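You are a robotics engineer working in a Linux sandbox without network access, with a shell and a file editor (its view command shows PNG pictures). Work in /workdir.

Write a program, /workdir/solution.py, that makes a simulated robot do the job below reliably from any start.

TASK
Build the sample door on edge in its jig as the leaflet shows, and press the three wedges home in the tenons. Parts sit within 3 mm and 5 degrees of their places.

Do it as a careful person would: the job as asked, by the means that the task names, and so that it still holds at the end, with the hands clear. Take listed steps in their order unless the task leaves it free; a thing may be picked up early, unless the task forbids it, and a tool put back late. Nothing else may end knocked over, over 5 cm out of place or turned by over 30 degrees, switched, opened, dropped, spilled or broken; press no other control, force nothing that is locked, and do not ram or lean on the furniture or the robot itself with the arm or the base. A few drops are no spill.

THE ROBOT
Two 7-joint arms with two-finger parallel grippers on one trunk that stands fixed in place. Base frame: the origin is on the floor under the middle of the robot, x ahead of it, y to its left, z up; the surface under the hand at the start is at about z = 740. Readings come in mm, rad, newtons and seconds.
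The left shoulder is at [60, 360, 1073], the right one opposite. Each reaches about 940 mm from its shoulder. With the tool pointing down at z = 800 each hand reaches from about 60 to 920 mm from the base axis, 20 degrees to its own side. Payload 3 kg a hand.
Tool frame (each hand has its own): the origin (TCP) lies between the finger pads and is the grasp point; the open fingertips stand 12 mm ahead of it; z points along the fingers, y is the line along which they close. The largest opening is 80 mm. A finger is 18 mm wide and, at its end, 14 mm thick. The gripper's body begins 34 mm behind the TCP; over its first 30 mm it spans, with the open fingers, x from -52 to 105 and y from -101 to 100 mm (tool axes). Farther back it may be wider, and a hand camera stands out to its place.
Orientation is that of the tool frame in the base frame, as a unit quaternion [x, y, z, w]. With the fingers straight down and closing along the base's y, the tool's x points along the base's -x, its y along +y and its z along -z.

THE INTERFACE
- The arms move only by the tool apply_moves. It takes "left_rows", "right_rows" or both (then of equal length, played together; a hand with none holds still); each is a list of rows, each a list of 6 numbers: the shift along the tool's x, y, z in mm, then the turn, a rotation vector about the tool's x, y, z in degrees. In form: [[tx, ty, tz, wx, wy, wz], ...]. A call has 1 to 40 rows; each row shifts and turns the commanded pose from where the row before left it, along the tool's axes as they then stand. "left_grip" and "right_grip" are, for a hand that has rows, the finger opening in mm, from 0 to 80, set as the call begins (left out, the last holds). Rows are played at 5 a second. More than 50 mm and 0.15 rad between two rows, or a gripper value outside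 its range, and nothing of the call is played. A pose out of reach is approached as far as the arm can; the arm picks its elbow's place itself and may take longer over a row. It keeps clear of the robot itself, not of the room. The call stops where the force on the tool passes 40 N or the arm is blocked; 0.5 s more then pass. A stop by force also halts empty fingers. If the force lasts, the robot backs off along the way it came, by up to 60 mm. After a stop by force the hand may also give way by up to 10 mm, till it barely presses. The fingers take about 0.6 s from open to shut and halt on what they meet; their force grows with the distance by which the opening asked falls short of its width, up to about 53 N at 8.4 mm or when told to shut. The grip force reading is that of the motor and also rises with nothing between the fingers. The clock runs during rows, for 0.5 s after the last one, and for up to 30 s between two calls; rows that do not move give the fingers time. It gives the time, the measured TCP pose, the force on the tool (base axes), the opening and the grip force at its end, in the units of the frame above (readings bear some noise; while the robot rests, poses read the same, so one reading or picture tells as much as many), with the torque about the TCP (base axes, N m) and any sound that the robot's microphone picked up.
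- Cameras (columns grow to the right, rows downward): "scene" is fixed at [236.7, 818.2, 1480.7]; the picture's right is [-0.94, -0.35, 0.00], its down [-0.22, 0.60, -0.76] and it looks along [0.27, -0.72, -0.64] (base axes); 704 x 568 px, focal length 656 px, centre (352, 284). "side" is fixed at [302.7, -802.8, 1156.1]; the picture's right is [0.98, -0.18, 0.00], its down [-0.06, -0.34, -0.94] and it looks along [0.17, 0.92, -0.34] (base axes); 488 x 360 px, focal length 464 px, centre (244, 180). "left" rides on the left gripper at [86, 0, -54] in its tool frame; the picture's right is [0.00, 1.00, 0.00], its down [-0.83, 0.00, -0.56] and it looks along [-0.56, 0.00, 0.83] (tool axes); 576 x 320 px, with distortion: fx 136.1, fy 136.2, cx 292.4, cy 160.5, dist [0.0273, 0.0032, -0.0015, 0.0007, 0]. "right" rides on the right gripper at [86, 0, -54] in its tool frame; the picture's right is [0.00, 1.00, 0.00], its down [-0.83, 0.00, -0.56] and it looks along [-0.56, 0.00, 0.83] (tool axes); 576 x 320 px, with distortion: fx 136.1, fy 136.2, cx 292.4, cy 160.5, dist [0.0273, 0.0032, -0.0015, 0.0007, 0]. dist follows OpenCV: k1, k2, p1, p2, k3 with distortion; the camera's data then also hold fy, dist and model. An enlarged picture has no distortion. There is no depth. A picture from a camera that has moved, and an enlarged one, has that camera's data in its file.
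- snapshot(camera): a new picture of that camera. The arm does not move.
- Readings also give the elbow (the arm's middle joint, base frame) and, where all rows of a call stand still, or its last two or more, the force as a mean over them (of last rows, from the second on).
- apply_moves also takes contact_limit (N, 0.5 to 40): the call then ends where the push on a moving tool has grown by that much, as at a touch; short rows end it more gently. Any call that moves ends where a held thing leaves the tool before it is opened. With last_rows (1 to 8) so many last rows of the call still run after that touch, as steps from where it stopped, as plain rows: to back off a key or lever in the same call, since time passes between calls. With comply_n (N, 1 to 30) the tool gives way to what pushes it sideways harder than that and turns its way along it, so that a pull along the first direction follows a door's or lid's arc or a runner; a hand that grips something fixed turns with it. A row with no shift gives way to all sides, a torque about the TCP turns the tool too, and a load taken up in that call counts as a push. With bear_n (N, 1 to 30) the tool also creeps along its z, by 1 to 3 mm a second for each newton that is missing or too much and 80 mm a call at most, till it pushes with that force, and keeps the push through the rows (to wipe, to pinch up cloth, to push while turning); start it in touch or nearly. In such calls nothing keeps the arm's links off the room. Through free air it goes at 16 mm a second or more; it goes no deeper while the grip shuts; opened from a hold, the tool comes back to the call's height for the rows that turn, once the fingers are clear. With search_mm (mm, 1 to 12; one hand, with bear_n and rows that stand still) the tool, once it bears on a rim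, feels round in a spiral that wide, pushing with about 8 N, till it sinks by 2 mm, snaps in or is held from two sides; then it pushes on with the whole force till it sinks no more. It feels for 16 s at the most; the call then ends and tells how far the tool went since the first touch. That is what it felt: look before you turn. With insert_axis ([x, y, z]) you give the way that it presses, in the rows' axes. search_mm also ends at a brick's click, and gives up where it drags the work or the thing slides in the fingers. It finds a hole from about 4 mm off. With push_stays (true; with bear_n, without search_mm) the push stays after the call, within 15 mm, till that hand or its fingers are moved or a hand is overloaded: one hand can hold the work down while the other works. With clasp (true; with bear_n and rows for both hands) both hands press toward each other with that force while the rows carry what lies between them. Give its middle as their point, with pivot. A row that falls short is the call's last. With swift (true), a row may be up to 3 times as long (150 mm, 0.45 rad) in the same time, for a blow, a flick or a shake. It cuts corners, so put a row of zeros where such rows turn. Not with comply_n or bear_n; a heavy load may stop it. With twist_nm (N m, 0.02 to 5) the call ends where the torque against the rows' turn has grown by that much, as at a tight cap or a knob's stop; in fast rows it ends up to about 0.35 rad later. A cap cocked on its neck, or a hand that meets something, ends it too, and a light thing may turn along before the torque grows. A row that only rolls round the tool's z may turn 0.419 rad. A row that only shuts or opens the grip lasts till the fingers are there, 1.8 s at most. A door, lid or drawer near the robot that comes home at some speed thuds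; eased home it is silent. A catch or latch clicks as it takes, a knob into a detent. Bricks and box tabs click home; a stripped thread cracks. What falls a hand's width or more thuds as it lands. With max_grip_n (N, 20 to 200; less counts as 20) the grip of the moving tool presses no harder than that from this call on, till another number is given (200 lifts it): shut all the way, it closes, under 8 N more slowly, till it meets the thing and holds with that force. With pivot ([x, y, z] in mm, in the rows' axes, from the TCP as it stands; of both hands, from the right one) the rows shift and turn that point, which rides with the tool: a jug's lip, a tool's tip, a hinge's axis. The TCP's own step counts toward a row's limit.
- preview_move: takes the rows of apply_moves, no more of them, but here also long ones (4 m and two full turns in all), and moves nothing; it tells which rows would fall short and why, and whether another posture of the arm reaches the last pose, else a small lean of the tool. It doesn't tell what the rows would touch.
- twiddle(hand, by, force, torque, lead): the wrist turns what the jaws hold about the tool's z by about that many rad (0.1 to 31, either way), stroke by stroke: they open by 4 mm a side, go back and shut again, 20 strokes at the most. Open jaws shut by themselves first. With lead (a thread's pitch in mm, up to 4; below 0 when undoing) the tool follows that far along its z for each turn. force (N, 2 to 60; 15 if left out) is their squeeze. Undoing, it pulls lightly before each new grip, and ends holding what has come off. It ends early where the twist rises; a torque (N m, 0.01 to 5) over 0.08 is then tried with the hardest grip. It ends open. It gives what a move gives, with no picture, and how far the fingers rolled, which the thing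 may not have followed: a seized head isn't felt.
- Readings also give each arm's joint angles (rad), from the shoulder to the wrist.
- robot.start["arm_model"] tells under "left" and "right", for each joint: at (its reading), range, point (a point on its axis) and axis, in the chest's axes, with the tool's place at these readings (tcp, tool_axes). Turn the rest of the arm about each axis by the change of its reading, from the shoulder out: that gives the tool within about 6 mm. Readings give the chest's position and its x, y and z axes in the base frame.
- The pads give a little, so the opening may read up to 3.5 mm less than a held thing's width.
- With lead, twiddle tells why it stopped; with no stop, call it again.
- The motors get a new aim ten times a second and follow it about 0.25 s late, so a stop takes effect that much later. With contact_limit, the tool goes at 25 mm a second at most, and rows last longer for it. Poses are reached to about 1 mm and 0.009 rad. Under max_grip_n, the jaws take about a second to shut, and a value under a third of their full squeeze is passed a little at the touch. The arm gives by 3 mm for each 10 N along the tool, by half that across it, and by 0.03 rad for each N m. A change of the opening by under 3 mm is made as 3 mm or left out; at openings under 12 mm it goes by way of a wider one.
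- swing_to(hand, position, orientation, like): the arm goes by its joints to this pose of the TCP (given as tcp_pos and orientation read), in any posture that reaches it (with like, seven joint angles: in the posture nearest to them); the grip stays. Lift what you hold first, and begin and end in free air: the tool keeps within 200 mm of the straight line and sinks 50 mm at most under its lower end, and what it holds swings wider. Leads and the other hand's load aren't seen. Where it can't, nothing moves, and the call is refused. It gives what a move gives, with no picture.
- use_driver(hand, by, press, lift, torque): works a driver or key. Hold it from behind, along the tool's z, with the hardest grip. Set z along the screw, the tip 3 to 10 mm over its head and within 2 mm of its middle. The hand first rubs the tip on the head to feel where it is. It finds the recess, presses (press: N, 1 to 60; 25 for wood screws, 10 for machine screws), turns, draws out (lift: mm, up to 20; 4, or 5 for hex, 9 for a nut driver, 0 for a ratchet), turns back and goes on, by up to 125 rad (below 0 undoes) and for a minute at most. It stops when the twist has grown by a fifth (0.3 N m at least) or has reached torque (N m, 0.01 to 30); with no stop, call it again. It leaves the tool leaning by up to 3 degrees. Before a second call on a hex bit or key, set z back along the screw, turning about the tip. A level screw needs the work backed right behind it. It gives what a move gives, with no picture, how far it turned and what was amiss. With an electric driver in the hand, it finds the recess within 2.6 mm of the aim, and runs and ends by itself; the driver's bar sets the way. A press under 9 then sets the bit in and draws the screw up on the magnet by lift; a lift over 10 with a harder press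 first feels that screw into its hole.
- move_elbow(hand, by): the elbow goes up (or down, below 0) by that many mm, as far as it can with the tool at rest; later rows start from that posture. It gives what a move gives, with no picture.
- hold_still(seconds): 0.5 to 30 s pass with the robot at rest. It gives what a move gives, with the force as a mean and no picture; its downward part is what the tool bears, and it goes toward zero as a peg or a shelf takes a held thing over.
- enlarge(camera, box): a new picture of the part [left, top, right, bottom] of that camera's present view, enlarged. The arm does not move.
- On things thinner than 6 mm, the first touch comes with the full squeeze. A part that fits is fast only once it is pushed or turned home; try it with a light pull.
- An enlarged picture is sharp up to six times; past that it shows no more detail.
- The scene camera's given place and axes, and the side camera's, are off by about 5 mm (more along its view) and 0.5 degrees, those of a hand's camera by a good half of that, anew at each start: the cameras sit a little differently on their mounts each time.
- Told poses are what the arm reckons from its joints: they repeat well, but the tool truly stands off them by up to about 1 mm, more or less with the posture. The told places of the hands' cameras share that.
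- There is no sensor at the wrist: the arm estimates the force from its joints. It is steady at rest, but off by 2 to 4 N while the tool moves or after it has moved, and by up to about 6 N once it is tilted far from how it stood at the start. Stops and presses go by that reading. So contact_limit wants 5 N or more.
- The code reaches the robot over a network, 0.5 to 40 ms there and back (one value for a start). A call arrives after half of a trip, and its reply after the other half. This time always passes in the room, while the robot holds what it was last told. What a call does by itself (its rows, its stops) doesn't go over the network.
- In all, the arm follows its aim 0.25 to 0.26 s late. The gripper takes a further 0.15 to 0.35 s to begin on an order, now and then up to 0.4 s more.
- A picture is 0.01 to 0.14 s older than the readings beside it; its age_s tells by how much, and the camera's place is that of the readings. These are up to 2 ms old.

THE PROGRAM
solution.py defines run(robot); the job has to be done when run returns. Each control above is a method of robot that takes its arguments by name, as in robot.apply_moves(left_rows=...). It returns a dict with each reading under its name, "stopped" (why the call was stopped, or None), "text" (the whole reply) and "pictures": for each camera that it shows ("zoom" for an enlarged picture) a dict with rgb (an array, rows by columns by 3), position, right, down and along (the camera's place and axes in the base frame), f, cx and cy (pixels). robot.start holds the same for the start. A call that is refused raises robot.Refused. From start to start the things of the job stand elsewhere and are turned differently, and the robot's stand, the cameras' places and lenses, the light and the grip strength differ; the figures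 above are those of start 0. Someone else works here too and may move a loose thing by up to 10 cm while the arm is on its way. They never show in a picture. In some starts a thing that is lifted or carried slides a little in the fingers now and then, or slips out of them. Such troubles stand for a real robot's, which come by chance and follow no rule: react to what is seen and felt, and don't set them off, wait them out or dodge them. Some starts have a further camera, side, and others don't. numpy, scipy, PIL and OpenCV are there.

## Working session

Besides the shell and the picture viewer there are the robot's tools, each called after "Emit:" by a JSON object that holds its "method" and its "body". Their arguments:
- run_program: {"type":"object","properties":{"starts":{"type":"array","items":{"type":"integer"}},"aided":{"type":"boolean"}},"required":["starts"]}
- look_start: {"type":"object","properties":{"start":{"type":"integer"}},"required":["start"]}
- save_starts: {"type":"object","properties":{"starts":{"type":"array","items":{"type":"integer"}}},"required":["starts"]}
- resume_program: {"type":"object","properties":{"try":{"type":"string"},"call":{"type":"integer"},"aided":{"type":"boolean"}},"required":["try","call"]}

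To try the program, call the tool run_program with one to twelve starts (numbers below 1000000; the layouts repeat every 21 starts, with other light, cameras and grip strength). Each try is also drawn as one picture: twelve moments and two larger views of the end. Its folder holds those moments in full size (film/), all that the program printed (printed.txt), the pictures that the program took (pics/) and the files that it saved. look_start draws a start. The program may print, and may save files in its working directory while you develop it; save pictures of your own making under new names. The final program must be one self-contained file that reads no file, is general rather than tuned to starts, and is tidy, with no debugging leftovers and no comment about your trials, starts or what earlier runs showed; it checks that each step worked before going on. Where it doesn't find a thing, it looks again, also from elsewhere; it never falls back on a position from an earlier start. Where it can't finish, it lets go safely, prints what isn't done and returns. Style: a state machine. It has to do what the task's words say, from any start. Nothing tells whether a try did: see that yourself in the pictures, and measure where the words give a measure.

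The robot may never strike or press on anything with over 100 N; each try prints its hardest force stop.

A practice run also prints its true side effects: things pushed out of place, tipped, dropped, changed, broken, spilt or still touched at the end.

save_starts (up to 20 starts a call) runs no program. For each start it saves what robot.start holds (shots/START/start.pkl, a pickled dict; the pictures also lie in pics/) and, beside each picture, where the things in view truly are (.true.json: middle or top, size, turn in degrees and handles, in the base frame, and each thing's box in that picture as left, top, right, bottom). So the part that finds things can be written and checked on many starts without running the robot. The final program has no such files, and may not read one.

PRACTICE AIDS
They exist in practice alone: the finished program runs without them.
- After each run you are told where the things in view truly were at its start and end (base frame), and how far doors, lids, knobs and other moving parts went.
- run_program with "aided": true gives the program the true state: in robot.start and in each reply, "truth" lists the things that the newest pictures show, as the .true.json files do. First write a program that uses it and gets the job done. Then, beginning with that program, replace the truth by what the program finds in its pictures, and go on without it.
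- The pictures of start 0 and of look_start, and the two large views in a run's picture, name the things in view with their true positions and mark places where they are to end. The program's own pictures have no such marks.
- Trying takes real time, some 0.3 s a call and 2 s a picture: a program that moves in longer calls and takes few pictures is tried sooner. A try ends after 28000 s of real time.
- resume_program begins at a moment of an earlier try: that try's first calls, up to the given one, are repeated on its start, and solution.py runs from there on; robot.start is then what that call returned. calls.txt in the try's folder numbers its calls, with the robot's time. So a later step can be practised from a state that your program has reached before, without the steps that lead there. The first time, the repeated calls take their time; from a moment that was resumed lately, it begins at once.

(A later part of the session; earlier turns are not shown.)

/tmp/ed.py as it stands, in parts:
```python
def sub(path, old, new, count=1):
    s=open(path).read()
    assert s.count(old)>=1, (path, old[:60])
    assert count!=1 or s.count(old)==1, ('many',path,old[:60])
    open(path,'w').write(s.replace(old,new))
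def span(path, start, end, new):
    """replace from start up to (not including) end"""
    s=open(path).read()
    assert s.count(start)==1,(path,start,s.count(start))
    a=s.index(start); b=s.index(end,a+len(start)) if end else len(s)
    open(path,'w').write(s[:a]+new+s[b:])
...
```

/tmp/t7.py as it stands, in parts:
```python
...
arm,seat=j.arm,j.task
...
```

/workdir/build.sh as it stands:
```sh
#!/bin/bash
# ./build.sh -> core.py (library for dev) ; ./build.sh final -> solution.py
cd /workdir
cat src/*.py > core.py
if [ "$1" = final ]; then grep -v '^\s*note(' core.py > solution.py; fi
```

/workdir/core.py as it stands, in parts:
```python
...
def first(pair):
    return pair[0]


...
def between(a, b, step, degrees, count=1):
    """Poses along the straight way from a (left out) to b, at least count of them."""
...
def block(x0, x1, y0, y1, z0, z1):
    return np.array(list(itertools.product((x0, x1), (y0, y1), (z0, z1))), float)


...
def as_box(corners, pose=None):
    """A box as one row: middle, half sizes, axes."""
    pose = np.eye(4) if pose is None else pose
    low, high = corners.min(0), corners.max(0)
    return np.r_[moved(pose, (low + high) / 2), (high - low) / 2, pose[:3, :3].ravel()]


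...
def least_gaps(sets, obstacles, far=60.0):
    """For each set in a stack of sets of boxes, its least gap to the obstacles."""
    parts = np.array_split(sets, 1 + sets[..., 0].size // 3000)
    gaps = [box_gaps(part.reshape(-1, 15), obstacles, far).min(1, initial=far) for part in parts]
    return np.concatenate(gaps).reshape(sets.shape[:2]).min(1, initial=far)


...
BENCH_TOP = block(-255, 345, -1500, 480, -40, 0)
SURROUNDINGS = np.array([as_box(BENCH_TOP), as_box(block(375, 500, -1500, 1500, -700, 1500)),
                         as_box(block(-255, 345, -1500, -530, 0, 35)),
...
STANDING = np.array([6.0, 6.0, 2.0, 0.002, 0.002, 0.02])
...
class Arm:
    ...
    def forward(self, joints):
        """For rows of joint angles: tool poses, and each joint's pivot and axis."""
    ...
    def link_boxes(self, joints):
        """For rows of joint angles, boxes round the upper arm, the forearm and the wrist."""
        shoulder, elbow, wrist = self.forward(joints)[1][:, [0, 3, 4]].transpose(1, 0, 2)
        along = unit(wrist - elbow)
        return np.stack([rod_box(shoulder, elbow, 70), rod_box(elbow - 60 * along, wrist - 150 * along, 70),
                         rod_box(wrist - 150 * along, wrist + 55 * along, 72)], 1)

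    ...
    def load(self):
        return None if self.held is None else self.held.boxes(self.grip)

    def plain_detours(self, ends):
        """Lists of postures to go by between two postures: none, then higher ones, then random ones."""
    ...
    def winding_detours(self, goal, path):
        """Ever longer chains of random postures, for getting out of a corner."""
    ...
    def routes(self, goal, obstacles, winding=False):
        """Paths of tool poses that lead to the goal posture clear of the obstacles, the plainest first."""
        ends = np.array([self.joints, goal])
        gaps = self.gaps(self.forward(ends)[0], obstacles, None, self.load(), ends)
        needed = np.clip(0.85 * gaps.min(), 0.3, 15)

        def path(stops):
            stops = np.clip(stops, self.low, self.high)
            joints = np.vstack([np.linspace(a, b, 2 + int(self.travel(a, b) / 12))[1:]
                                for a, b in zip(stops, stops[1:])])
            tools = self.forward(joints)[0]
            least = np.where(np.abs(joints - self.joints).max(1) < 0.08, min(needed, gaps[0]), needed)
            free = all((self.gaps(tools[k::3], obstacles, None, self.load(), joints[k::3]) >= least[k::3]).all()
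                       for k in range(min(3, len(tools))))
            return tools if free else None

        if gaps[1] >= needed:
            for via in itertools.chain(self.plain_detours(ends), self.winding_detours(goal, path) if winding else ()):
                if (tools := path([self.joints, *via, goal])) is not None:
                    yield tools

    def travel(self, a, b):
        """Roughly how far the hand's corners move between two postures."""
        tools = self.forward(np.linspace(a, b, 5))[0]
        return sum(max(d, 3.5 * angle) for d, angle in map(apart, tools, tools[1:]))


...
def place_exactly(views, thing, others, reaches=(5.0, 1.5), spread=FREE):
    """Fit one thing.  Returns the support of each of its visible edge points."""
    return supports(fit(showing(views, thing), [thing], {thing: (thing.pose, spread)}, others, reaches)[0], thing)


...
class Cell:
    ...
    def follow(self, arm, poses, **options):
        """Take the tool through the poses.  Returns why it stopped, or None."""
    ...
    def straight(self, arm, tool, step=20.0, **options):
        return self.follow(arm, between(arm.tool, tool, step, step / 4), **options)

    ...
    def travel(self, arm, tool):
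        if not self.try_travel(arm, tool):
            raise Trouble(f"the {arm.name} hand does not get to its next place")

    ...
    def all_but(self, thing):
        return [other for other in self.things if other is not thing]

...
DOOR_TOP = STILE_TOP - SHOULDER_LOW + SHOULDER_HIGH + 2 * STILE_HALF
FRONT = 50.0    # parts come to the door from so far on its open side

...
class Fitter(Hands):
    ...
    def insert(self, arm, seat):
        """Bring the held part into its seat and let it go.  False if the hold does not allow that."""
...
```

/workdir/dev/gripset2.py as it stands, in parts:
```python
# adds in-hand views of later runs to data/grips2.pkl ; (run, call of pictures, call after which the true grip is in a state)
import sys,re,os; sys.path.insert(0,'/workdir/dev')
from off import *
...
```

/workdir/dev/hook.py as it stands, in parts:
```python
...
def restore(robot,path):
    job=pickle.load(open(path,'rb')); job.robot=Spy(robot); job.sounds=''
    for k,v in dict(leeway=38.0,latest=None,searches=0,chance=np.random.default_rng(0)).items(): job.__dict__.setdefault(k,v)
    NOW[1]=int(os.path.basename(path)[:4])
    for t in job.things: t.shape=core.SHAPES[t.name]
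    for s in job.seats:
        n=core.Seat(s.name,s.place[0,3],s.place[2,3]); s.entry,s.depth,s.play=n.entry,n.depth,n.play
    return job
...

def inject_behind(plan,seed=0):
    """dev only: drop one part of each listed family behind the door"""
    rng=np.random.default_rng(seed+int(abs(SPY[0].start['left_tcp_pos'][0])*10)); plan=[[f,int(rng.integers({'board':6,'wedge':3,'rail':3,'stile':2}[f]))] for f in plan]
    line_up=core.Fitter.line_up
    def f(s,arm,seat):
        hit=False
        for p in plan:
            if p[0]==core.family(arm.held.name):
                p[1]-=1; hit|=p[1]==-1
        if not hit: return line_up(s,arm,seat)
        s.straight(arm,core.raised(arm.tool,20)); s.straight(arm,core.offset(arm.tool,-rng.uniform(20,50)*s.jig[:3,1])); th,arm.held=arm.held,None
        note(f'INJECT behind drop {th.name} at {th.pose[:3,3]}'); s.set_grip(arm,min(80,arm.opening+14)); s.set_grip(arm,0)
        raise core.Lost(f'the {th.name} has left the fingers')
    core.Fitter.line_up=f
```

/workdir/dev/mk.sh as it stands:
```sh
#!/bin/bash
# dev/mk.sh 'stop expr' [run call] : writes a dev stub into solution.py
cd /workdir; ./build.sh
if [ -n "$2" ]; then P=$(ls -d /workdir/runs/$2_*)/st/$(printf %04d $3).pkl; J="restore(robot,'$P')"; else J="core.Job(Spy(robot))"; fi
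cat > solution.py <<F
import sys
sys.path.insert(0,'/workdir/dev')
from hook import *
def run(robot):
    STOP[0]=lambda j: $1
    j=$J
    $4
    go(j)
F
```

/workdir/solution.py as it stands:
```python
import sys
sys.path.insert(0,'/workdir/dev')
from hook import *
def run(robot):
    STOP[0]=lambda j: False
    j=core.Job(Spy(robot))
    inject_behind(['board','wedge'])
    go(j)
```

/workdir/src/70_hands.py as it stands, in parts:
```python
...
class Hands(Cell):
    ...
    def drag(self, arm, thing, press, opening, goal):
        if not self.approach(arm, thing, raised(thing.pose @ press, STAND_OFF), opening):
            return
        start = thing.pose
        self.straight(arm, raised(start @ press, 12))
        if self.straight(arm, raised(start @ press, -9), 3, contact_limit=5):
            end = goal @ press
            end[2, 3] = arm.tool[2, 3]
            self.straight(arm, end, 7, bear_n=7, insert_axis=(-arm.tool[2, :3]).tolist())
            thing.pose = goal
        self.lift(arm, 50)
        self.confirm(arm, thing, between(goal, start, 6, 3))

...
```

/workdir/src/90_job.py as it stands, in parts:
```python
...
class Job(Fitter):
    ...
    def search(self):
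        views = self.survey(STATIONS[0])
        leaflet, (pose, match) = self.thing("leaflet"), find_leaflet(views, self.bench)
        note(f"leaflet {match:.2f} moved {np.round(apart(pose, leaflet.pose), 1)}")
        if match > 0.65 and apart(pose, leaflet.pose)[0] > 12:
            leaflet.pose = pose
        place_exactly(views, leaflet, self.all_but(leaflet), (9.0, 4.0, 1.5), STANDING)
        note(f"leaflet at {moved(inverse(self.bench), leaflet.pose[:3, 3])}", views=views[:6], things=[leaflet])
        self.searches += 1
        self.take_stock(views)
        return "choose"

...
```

```bash
cd /workdir && for s in 63 55 56 57; do grep -A6 "\] drag" runs/042_start$s/log.txt | grep "drag\|confirm" | sed 's/ [0-9]*s r[0-9]* c[0-9]*\]/]/; s/  */ /g' | cut -c1-110; done; cp src_ctx11/70_hands.py src/70_hands.py; cp src_ctx11/90_job.py src/90_job.py; cat > /tmp/e.py <<'E'
import sys; sys.path.insert(0,'/workdir/dev')
from ed import *
sub(J,"""            leaflet.pose = pose
        self.searches += 1
""","""            leaflet.pose = pose
        place_exactly(views, leaflet, self.all_but(leaflet), (9.0, 4.0, 1.5), STANDING)
        self.searches += 1
""")
sub(M,"as_box(block(375, 500, -1500, 1500, -700, 1500))","as_box(block(345, 500, -1500, 1500, -700, 1500))")
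sub(D,"FRONT = 50.0 ","FRONT = 80.0 ")
sub(H,"""            self.straight(arm, end, 7, bear_n=7, insert_axis=(-arm.tool[2, :3]).tolist())
""","""            self.follow(arm, [arm.tool] * 6 + between(arm.tool, end, 7, 2), bear_n=7,
                        insert_axis=(-arm.tool[2, :3]).tolist())
""")
span(A,"""        ends = np.array([self.joints, goal])
        gaps = self.gaps(""","    def travel(self, a, b):",'''        def gaps(joints):
            return np.column_stack([self.gaps(self.forward(joints)[0], obstacles, None, self.load()),
                                    least_gaps(self.link_boxes(joints)[:, 1:], obstacles)])

        def path(stops):
            stops = np.clip(stops, self.low, self.high)
            joints = np.vstack([np.linspace(a, b, 2 + int(self.travel(a, b) / 12))[1:]
                                for a, b in zip(stops, stops[1:])])
            away = np.maximum(np.abs(joints - self.joints).max(1, keepdims=True) - 0.08, 0)
            least = np.minimum(needed, at_start + 100 * away)
            free = all((gaps(joints[k::3]) >= least[k::3]).all() for k in range(min(3, len(joints))))
            return self.forward(joints)[0] if free else None

        ends = np.array([self.joints, goal])
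        at_start, at_goal = gaps(ends)
        needed = np.clip(0.85 * np.minimum(at_start, at_goal), 0.3, (15, 10))
        if (at_goal >= needed).all():
            for via in itertools.chain(self.plain_detours(ends), self.winding_detours(goal, path) if winding else ()):
                if (tools := path([self.joints, *via, goal])) is not None:
                    yield tools

''')
sub(A,'''the plainest first."""
        def gaps''','''the plainest first."""

        def gaps''')
sub('/workdir/dev/hook.py',"dict(leeway=38.0,latest=None,","dict(latest=None,")
E
python /tmp/e.py && ./build.sh && python /tmp/t7.py | tail -1; grep -n "WORK_AREA\|SURROUNDINGS" src/*.py | cut -c1-150
```

```text
[55] drag end rail by [ 12. 120. 0.] 0 deg left cost 0.0 opening 75.0 then 1.0095123080004444
[62] confirm end rail q 0.86 moved [0.9 0.1] #ov/001
[68] confirm end rail q 0.83 moved [5.1 0.4] #ov/002
[72] drag end rail by [ 48.04 -11.01 0. ] 6 deg left cost 0.0 opening 75.0 then 1.3238880491444334
[78] confirm end rail q 0.87 moved [1. 0.3] #ov/003
[84] confirm end rail q 0.88 moved [3.2 1.2] #ov/004
[91] drag end rail by [ 0. -120. 0.] 0 deg right cost 0.0 opening 75.0 then 0.651991025486798
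[95] confirm end rail q 0.84 moved [2. 0.7] #ov/005
[101] confirm end rail q 0.85 moved [5.2 0.8] #ov/006
[74] drag end rail by [ 12. -230. 0.] 0 deg left cost 0.0 opening 75.0 then 1.0908303034319595
[81] confirm end rail q 0.86 moved [1.2 0.2] #ov/003
[87] confirm end rail q 0.85 moved [5.3 0.3] #ov/004
3 3
src/20_models.py:89:SURROUNDINGS = np.array([as_box(BENCH_TOP), as_box(block(345, 500, -1500, 1500, -700, 1500)),
src/20_models.py:93:WORK_AREA = block(-345, 375, -530, 560, 0, 0)
src/50_finding.py:113:        area = moved(bench, WORK_AREA)
src/50_finding.py:114:        furniture = np.vstack([moved_boxes(bench, SURROUNDINGS)] + [each.boxes() for each in known if each.name == "leaflet"])
src/60_cell.py:35:        return np.vstack([moved_boxes(self.bench, SURROUNDINGS)]
src/60_cell.py:201:    def area_points(self, area=WORK_AREA):
src/70_hands.py:311:        return ((local > np.maximum(BENCH_TOP[0], WORK_AREA[0])[:2] + margin)
```

```bash
cd /workdir && sed -i 's/def inject_behind(plan,seed=0):/def inject_behind(plan,seed=0,span=(20,50)):/; s/-rng.uniform(20,50)\*s.jig/-rng.uniform(*span)*s.jig/' dev/hook.py && dev/mk.sh False "" "" "inject_behind(['board','wedge'],span=(-85,-35))"; (OMP_NUM_THREADS=1 nohup nice python dev/fake.py 0 1 2 3 4 8 11 12 13 14 15 17 > /tmp/fc.txt 2>&1 &)
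```

```text
(no output)
```

Emit:
{"method": "run_program", "body": {"starts": [68,71,49,51]}}

```text
start 68: the program ran to its end; ended at 1849 s after 1782 calls; force stops 0; side effects: none; picture: runs/044_start68/film.png
truly, at the start (base frame, mm): hinge stile middle [594.0, -140.0, 758.0], turned -92.0 degrees; lock stile middle [534.0, -63.0, 758.0], turned -93.0 degrees; end rail middle [731.0, -68.0, 755.0], turned 161.0 degrees; lock rail middle [714.0, 201.0, 775.0], turned 174.0 degrees; end rail middle [750.0, -164.0, 751.0], turned 166.0 degrees; red door board middle [501.0, -430.0, 767.0], turned -90.0 degrees; red door board middle [633.0, -430.0, 767.0], turned -90.0 degrees; white door board middle [589.0, -430.0, 767.0], turned -90.0 degrees; white door board middle [721.0, -430.0, 767.0], turned -90.0 degrees; red door board middle [545.0, -430.0, 767.0], turned -90.0 degrees; red door board middle [677.0, -430.0, 767.0], turned -90.0 degrees; tenon wedge middle [568.0, 275.0, 763.0], turned -90.0 degrees; tenon wedge middle [616.0, 275.0, 763.0], turned -90.0 degrees; tenon wedge middle [664.0, 275.0, 763.0], turned -90.0 degrees; leaflet middle [890.0, -130.0, 873.0], turned -90.0 degrees
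truly, at the end (base frame, mm): hinge stile middle [656.0, -130.0, 766.0], turned -90.0 degrees; lock stile middle [534.0, -63.0, 758.0], turned -93.0 degrees; end rail middle [656.0, 2.0, 853.0], turned -90.0 degrees; lock rail middle [656.0, -130.0, 853.0], turned -90.0 degrees; end rail middle [657.0, -262.0, 853.0], turned 90.0 degrees; red door board middle [657.0, -196.0, 887.0], turned 90.0 degrees; red door board middle [656.0, -196.0, 800.0], turned 90.0 degrees; white door board middle [656.0, -196.0, 843.0], turned 90.0 degrees; white door board middle [656.0, -64.0, 843.0], turned 90.0 degrees; red door board middle [656.0, -64.0, 800.0], turned 90.0 degrees; red door board middle [583.0, -65.0, 762.0], turned 91.0 degrees; tenon wedge middle [568.0, 275.0, 763.0], turned -90.0 degrees; tenon wedge middle [616.0, 275.0, 763.0], turned -90.0 degrees; tenon wedge middle [664.0, 275.0, 763.0], turned -90.0 degrees
Trouble in state fit_in: the red board has left the fingers
Trouble in state choose: no red board is found
Trouble in state choose: no red board is found
Trouble in state choose: no red board is found
Trouble in state choose: no red board is found
Trouble in state choose: no red board is found
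Trouble in state choose: no red board is found
Trouble in state choose: no red board is found
Trouble in state choose: no red board is found
Trouble in state choose: no red board is found
Trouble in state choose: no red board is found
Trouble in state choose: no red board is found
Trouble in state choose: no red board is found
Not done: red board, lock stile, wedge, wedge, wedge

start 71: the program ran to its end; ended at 1814 s after 1737 calls; force stops 0; side effects: none; picture: runs/044_start71/film.png
truly, at the start (base frame, mm): hinge stile middle [348.0, 9.0, 758.0], turned 85.0 degrees; lock stile middle [291.0, -30.0, 758.0], turned -90.0 degrees; end rail middle [319.0, 113.0, 758.0], turned -124.0 degrees; lock rail middle [432.0, -94.0, 784.0], turned -52.0 degrees; end rail middle [233.0, 368.0, 758.0], turned 171.0 degrees; red door board middle [301.0, -330.0, 767.0], turned -90.0 degrees; red door board middle [433.0, -330.0, 767.0], turned -90.0 degrees; white door board middle [389.0, -330.0, 767.0], turned -90.0 degrees; white door board middle [521.0, -330.0, 767.0], turned -90.0 degrees; red door board middle [345.0, -330.0, 767.0], turned -90.0 degrees; red door board middle [477.0, -330.0, 767.0], turned -90.0 degrees; tenon wedge middle [368.0, 375.0, 763.0], turned -90.0 degrees; tenon wedge middle [416.0, 375.0, 763.0], turned -90.0 degrees; tenon wedge middle [464.0, 375.0, 763.0], turned -90.0 degrees; leaflet middle [690.0, -30.0, 873.0], turned -90.0 degrees; mitred side middle [421.0, -583.0, 751.0], turned 0.0 degrees
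truly, at the end (base frame, mm): hinge stile middle [456.0, -30.0, 766.0], turned 90.0 degrees; lock stile middle [240.0, -31.0, 758.0], turned -90.0 degrees; end rail middle [456.0, -163.0, 853.0], turned 91.0 degrees; lock rail middle [456.0, -31.0, 853.0], turned 89.0 degrees; end rail middle [456.0, 101.0, 853.0], turned -90.0 degrees; red door board middle [456.0, 35.0, 800.0], turned -90.0 degrees; red door board middle [457.0, 35.0, 887.0], turned -90.0 degrees; white door board middle [456.0, 35.0, 843.0], turned -90.0 degrees; white door board middle [456.0, -97.0, 843.0], turned -90.0 degrees; red door board middle [400.0, 30.0, 756.0], turned -90.0 degrees; red door board middle [456.0, -97.0, 800.0], turned -90.0 degrees; tenon wedge middle [368.0, 375.0, 763.0], turned -90.0 degrees; tenon wedge middle [416.0, 375.0, 763.0], turned -90.0 degrees; tenon wedge middle [464.0, 375.0, 763.0], turned -90.0 degrees; mitred side middle [421.0, -583.0, 751.0], turned 0.0 degrees; mitred side middle [421.0, -647.0, 751.0], turned -180.0 degrees
Trouble in state deliver: the hands find no place to meet
Trouble in state deliver: the hands find no place to meet
Trouble in state fit_in: the red board has left the fingers
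Trouble in state make_room: the red board cannot be grasped
Trouble in state make_room: the red board cannot be grasped
Trouble in state make_room: the red board cannot be grasped
Trouble in state choose: no red board is found
Trouble in state make_room: the red board cannot be grasped
Trouble in state make_room: the red board cannot be grasped
Trouble in state make_room: the red board cannot be grasped
Trouble in state make_room: the red board cannot be grasped
Trouble in state make_room: the red board cannot be grasped
Trouble in state choose: no red board is found
Trouble in state choose: no red board is found
Trouble in state make_room: the red board cannot be grasped
Not done: red board, lock stile, wedge, wedge, wedge

start 49: the program ran to its end; ended at 1363 s after 1059 calls; force stops 0; side effects: none; picture: runs/044_start49/film.png
truly, at the start (base frame, mm): hinge stile middle [519.0, -35.0, 758.0], turned 92.0 degrees; lock stile middle [385.0, -16.0, 758.0], turned -94.0 degrees; end rail middle [459.0, 26.0, 751.0], turned 173.0 degrees; lock rail middle [388.0, 200.0, 751.0], turned 92.0 degrees; end rail middle [797.0, 273.0, 751.0], turned 67.0 degrees; red door board middle [451.0, -280.0, 767.0], turned -90.0 degrees; red door board middle [583.0, -280.0, 767.0], turned -90.0 degrees; white door board middle [539.0, -280.0, 767.0], turned -90.0 degrees; white door board middle [671.0, -280.0, 767.0], turned -90.0 degrees; red door board middle [495.0, -280.0, 767.0], turned -90.0 degrees; red door board middle [627.0, -280.0, 767.0], turned -90.0 degrees; tenon wedge middle [518.0, 425.0, 763.0], turned -90.0 degrees; tenon wedge middle [566.0, 425.0, 763.0], turned -90.0 degrees; tenon wedge middle [614.0, 425.0, 763.0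], turned -90.0 degrees; leaflet middle [840.0, 20.0, 873.0], turned -90.0 degrees; mitred side middle [571.0, -533.0, 751.0], turned 0.0 degrees
truly, at the end (base frame, mm): hinge stile middle [606.0, 20.0, 766.0], turned 90.0 degrees; lock stile middle [606.0, 20.0, 922.0], turned -90.0 degrees; end rail middle [606.0, 151.0, 853.0], turned -90.0 degrees; lock rail middle [606.0, 19.0, 853.0], turned 90.0 degrees; end rail middle [606.0, -112.0, 853.0], turned 90.0 degrees; red door board middle [606.0, 86.0, 887.0], turned -90.0 degrees; red door board middle [606.0, 86.0, 800.0], turned -90.0 degrees; white door board middle [606.0, 86.0, 843.0], turned -90.0 degrees; white door board middle [606.0, -47.0, 843.0], turned -90.0 degrees; red door board middle [606.0, -46.0, 887.0], turned -90.0 degrees; red door board middle [606.0, -46.0, 800.0], turned -90.0 degrees; tenon wedge middle [606.0, 19.0, 943.0], turned -90.0 degrees; tenon wedge middle [606.0, -112.0, 943.0], turned -90.0 degrees; tenon wedge middle [606.0, 151.0, 943.0], turned -90.0 degrees
Trouble in state fit_in: the hinge stile has left the fingers
Trouble in state deliver: the rail's side cannot be made out
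Trouble in state deliver: the rail's side cannot be made out
Trouble in state fetch: the end rail has left the fingers
Trouble in state deliver: the lock rail has left the fingers
Trouble in state fetch: the white board has left the fingers
Trouble in state fit_in: the red board has left the fingers
Trouble in state fit_in: the wedge has left the fingers
The door is built and wedged.

start 51: the program ran to its end; ended at 1086 s after 797 calls; force stops 0; side effects: none; picture: runs/044_start51/film.png
truly, at the start (base frame, mm): hinge stile middle [424.0, -96.0, 758.0], turned 86.0 degrees; lock stile middle [298.0, -84.0, 758.0], turned 88.0 degrees; end rail middle [294.0, 141.0, 751.0], turned -128.0 degrees; lock rail middle [381.0, 433.0, 751.0], turned 156.0 degrees; end rail middle [574.0, 229.0, 775.0], turned 127.0 degrees; red door board middle [351.0, -330.0, 767.0], turned -90.0 degrees; red door board middle [483.0, -330.0, 767.0], turned -90.0 degrees; white door board middle [439.0, -330.0, 767.0], turned -90.0 degrees; white door board middle [571.0, -330.0, 767.0], turned -90.0 degrees; red door board middle [395.0, -330.0, 767.0], turned -90.0 degrees; red door board middle [527.0, -330.0, 767.0], turned -90.0 degrees; tenon wedge middle [418.0, 375.0, 763.0], turned -90.0 degrees; tenon wedge middle [466.0, 375.0, 763.0], turned -90.0 degrees; tenon wedge middle [514.0, 375.0, 763.0], turned -90.0 degrees; leaflet middle [740.0, -30.0, 873.0], turned -90.0 degrees; mitred side middle [471.0, -583.0, 751.0], turned 0.0 degrees
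truly, at the end (base frame, mm): hinge stile middle [506.0, -31.0, 766.0], turned 90.0 degrees; lock stile middle [506.0, -31.0, 922.0], turned 90.0 degrees; end rail middle [506.0, -163.0, 853.0], turned 90.0 degrees; lock rail middle [506.0, -30.0, 853.0], turned 90.0 degrees; end rail middle [506.0, 101.0, 853.0], turned -90.0 degrees; red door board middle [506.0, -96.0, 887.0], turned -90.0 degrees; red door board middle [506.0, 35.0, 800.0], turned -90.0 degrees; white door board middle [506.0, 36.0, 843.0], turned -90.0 degrees; white door board middle [506.0, -97.0, 843.0], turned -90.0 degrees; red door board middle [506.0, 36.0, 887.0], turned -90.0 degrees; red door board middle [506.0, -97.0, 800.0], turned -90.0 degrees; tenon wedge middle [506.0, -30.0, 943.0], turned -90.0 degrees; tenon wedge middle [506.0, -163.0, 943.0], turned 90.0 degrees; tenon wedge middle [506.0, 101.0, 943.0], turned 90.0 degrees; mitred side middle [471.0, -583.0, 751.0], turned 0.0 degrees
Trouble in state fit_in: the red board has left the fingers
Trouble in state slide: the red board is not where it was
Trouble in state fit_in: the wedge has left the fingers
The door is built and wedged.
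```

```bash
cd /workdir; cat /tmp/fc.txt; cat dev/dump.sh dev/tfind.py; for s in 68 71; do echo "#### $s"; n=$(grep -n "INJECT" runs/044_start$s/log.txt | head -1 | cut -d: -f1); tail -n +$n runs/044_start$s/log.txt | grep "INJECT\|found\|drag\|TROUBLE\|fetch \|== search" | grep -v "lock stile" | sed 's/ [0-9]*s r[0-9]* c[0-9]*\]/]/; s/  */ /g' | cut -c1-160 | head -16; done; grep guess runs/044_start68/quiet.txt | sed -n 8,24p | sed 's/  */ /g'; sed -n 109,177p src/50_finding.py
```

```text
0 OK calls 235 cpu 45 drops 0 {'slide': 1, 'put_aside': 0, 'search': 0, 'recover': 0} passes 3 worst 2.3 []
1 OK calls 250 cpu 78 drops 0 {'slide': 0, 'put_aside': 2, 'search': 0, 'recover': 0} passes 3 worst 2.0 []
2 OK calls 258 cpu 57 drops 0 {'slide': 0, 'put_aside': 2, 'search': 0, 'recover': 0} passes 4 worst 3.3 []
3 OK calls 247 cpu 50 drops 0 {'slide': 1, 'put_aside': 1, 'search': 0, 'recover': 0} passes 3 worst 2.9 []
4 OK calls 262 cpu 55 drops 0 {'slide': 0, 'put_aside': 3, 'search': 0, 'recover': 0} passes 3 worst 2.0 []
8 OK calls 248 cpu 46 drops 0 {'slide': 0, 'put_aside': 1, 'search': 0, 'recover': 0} passes 3 worst 1.6 []
11 OK calls 250 cpu 58 drops 0 {'slide': 0, 'put_aside': 2, 'search': 0, 'recover': 0} passes 3 worst 2.9 []
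12 OK calls 228 cpu 51 drops 0 {'slide': 0, 'put_aside': 0, 'search': 0, 'recover': 0} passes 3 worst 1.4 []
13 OK calls 248 cpu 51 drops 0 {'slide': 1, 'put_aside': 1, 'search': 0, 'recover': 0} passes 3 worst 2.5 []
14 OK calls 276 cpu 51 drops 0 {'slide': 1, 'put_aside': 3, 'search': 0, 'recover': 0} passes 3 worst 1.4 []
15 OK calls 255 cpu 55 drops 0 {'slide': 1, 'put_aside': 1, 'search': 0, 'recover': 0} passes 4 worst 1.4 []
17 OK calls 235 cpu 48 drops 0 {'slide': 0, 'put_aside': 1, 'search': 0, 'recover': 0} passes 3 worst 2.9 []
#!/bin/bash
# dev/dump.sh RUNDIR CALL NAME x y : stub that pickles (job, A, B, close views)
cd /workdir; ./build.sh; cat > solution.py <<G
import sys
sys.path.insert(0,'/workdir/dev')
from hook import *
def run(robot):
    j=restore(robot,'/workdir/runs/$1/st/$(printf %04d $2).pkl')
    for a in j.arms: j.get_clear(a)
    c=j.look_round(np.array([$4,$5,750.])); a=j.survey(core.STATIONS[0]); b=j.survey(core.STATIONS[1])
    j.robot=None
    pickle.dump((j,a,b,c),open('/workdir/data/$3.pkl','wb'))
G
import sys; sys.path.insert(0,'/workdir/dev')
from off import *
import copy
which=sys.argv[1]; combos=sys.argv[2:]
for combo in combos:
    d=pickle.load(open(f'/workdir/data/{which}.pkl','rb')); j=d[0]; j.robot=Dummy()
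    for t in j.things: t.shape=SHAPES[t.name]
    sets={'A':d[1],'B':d[2]}
    if len(d)>3:
        c=d[3]
        if isinstance(c[0],list): sets.update({str(i):v for i,v in enumerate(c)})
        else: sets['0']=c
    V=sum((sets[k] for k in combo),[])
    print('=====',which,combo,len(V)); t0=time.time()
    core.note=lambda t,quiet=False,**k: None if quiet or t.startswith(('check','seen')) else print('  ',t)
    j.find_parts(V)
    print([(t.name,t.pose[:3,3].round().tolist()) for t in j.loose() if t.shape.colour!='wood'],round(time.time()-t0))
#### 68
[403] INJECT behind drop red board at [583.88 -63.22 994.6 ]
[405] TROUBLE the red board has left the fingers
[407] == search
[450] found red board 0.31 [583. -64.85 761.09] [-0. 0. -1.]
[515] found None 0.00 None None
[515] fetch red board at [ 545.14 -429.13 765.65] right cost 0.3 grasp [16. 0. 20.] z [-0.01 -0. -1. ] width 9.0 opening 35.0
[543] fetch white board at [ 589.28 -429.48 765.85] right cost 0.0 grasp [16. 0. 16.5] z [-0. -0. -1.] width 9.0 opening 35.0
[570] fetch white board at [ 721.53 -430.1 765.92] right cost 0.0 grasp [16. 0. 16.5] z [ 0. 0.01 -1. ] width 9.0 opening 35.0
[597] fetch red board at [ 501.11 -429.3 765.58] right cost 0.0 grasp [ 0. 0. 16.5] z [-0.01 -0. -1. ] width 9.0 opening 35.0
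[624] TROUBLE no red board is found
[624] == search
[666] found red board 0.30 [582.99 -64.83 761.16] [-0. 0. -1.]
[730] found None 0.00 None None
[730] TROUBLE no red board is found
[730] == search
[835] found None 0.00 None None
#### 71
[465] INJECT behind drop red board at [386.8 35.18 995.99]
[467] TROUBLE the red board has left the fingers
[469] == search
[511] found red board 0.37 [399.71 29.28 756.59] [ 0. 0.75 -0.66]
[511] fetch red board at [ 299.78 -330.8 767.07] left cost 0.1 grasp [ 8.91 0. 16.38] z [-0. -0.26 -0.97] width 9.0 opening 35.0
[542] fetch white board at [ 520.32 -330.83 767.23] right cost 0.0 grasp [-16. 0. 16.5] z [-0. -0.01 -1. ] width 9.0 opening 35.0
[573] fetch white board at [ 388.01 -330.66 767.47] left cost 0.7 grasp [10.72 0. 23.14] z [-0.02 -0.25 -0.97] width 9.0 opening 35.0
[602] fetch red board at [ 432.11 -330.57 767.59] left cost 0.3 grasp [ 0. 0. 16.5] z [-0.01 -0. -1. ] width 9.0 opening 35.0
[649] TROUBLE the red board cannot be grasped
[649] == search
[688] found red board 0.54 [399.74 29.31 756.61] [-0. -0.75 -0.66]
[688] TROUBLE the red board cannot be grasped
[688] == search
[793] found red board 0.49 [399.73 29.37 756.83] [ 0. -0.75 -0.66]
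[793] TROUBLE the red board cannot be grasped
[793] == search
515 guess [535.74 -59.8 757.31] -> [533.99 -61.73 757.09] q 0.75 value 0.75
666 guess [535.7 -61.28 757.56] -> [534.04 -61.78 757.13] q 0.74 value 0.74
666 guess [582.27 -65.47 766.83] -> [582.99 -64.83 761.16] q 0.51 value 0.30
666 guess [582.94 -80.44 764.47] -> [583.16 -77.01 761.34] q 0.36 value 0.20
730 guess [535.66 -59.74 757.16] -> [534.01 -61.79 757.17] q 0.74 value 0.74
835 guess [535.75 -59.79 757.08] -> [533.93 -61.71 757.19] q 0.76 value 0.76
939 guess [535.5 -59.83 757.15] -> [534.01 -61.73 757.06] q 0.73 value 0.73
1045 guess [535.71 -60.52 757.43] -> [534.06 -61.8 757.13] q 0.73 value 0.73
1151 guess [534.71 -59.72 757.26] -> [533.99 -61.75 757.1 ] q 0.76 value 0.76
1256 guess [535.5 -59.58 756.37] -> [534.02 -61.72 757.13] q 0.75 value 0.75
1361 guess [536.29 -59.56 757.07] -> [534. -61.66 757.03] q 0.72 value 0.72
1464 guess [535.66 -59.69 757.16] -> [533.92 -61.75 757.09] q 0.72 value 0.72
1567 guess [535.76 -59.48 757.1 ] -> [533.94 -61.68 757.08] q 0.72 value 0.72
1669 guess [535.82 -61.29 757.44] -> [533.95 -61.78 757.17] q 0.75 value 0.75
1780 guess [535.7 -61.12 757.43] -> [533.97 -61.81 757.07] q 0.70 value 0.70
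class Hull:
    """The room over the bench that looks like one colour from all sides and that no known thing explains."""

    def __init__(self, views, colour, bench, known):
        area = moved(bench, WORK_AREA)
        furniture = np.vstack([moved_boxes(bench, SURROUNDINGS)] + [each.boxes() for each in known if each.name == "leaflet"])
        self.views, self.low = views, area.min(0)
        self.step, height = (2.0, 70.0) if colour == SHAPES["wedge"].colour else (3.5, 180.0)
        size = np.ceil(np.r_[(area.max(0) - self.low)[:2], height] / self.step).astype(int)
        self.low[2] += self.step / 2
        self.against, has = np.zeros((2, *size[::-1]), np.uint8)
        boxes = [thing.boxes() for thing in known]
        for view in views:
            free, state = depths(view, np.vstack([view.blockers, *boxes])), view.mask(colour) + 1
            for k in range(size[2]):
                plane = self.low + k * self.step * Z, self.step, tuple(size[:2])
                seen = on_plane(view, state, *plane, free)
                has[k] += seen == 3
                self.against[k] += seen == 1
        self.cells = np.nonzero((has >= 2) & (self.against <= (has >= 4)))
        self.points = self.low + np.column_stack(self.cells[::-1]) * self.step
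        self.votes = np.zeros((len(views), len(self.points)), bool)
        for view, votes in zip(views, self.votes):
            pixels, depth = view.project(self.points)
            votes[:] = view.holds(pixels, depth) & (view.coloured(colour, pixels) == 1)
            if colour != "wood":    # small parts count against the bench's top alone, as the room has their colours
                sight = view.pose[:3, 3], unit(self.points[votes] - view.pose[:3, 3])
                votes[votes] = rays_into_boxes(*sight, furniture[:1]) < rays_into_boxes(*sight, furniture[1:])
        self.solid = np.zeros(self.against.shape, bool)
        self.fresh, self.field, self.heights = None, None, None
        self.explain([thing for thing in known if thing.shape.colour == colour], known)

    def explain(self, things, solids):
        """Give the pixels that show these things no more say, and keep the search out of the solids."""
        for view, votes in zip(self.views, self.votes):
            if things and votes.any():
                boxes, eye = grown(np.vstack([thing.boxes() for thing in things]), 1.5), view.pose[:3, 3]
                votes[votes] = np.isinf(rays_into_boxes(eye, unit(self.points[votes] - eye), boxes))
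        for box in (box for thing in solids for box in thing.boxes()):
            axes = box[6:].reshape(3, 3)
            reach = np.abs(axes) @ box[3:6]
            low, high = (np.clip((box[:3] + side * reach - self.low) / self.step + 0.5, 0, self.solid.shape[::-1])
                         .astype(int) for side in (-1, 1))
            window = tuple(slice(a, b) for a, b in zip(low[::-1], high[::-1]))
            places = self.low + np.moveaxis(np.mgrid[window][::-1], 0, -1) * self.step
            self.solid[window] |= (np.abs((places - box[:3]) @ axes) < box[3:6] - 1).all(-1)
        self.fresh = np.minimum(self.votes.sum(0), 4) / 4 * ~self.solid[self.cells]
        field = np.zeros(self.solid.shape, np.float32)
        field[self.cells] = self.fresh
        field -= np.where(self.solid, 1, 0.4 * np.minimum(self.against, 2))
        self.field = np.pad(ndimage.gaussian_filter(field, 0.6), 1, constant_values=-0.8)
        levels = np.arange(len(field), dtype=np.uint8)[:, None, None]
        self.heights = np.pad(levels - np.maximum.accumulate(levels * self.solid), 1, mode="edge")

    def at(self, grid, points):
        cells = (points - self.low.astype(np.float32)) / self.step + 1.5
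        i, j, k = np.moveaxis(np.clip(cells.astype(int), 0, np.array(grid.shape[::-1]) - 1), -1, 0)
        return grid[k, j, i]

    def afloat(self, shape, points):
        """From 0 to 1 for sets of points: how clearly nothing bears them.  Wood may lie on wood not yet found."""
        height = self.at(self.heights, points).min(-1) * self.step
        return np.clip((height - (70 if shape.colour == "wood" else 7)) / 20, 0, 1)

    def filling(self, shape, poses):
        points = posed_points(poses, shape.core)
        return self.at(self.field, points).mean(1) - self.afloat(shape, points)

    def pairs(self, shape):
```

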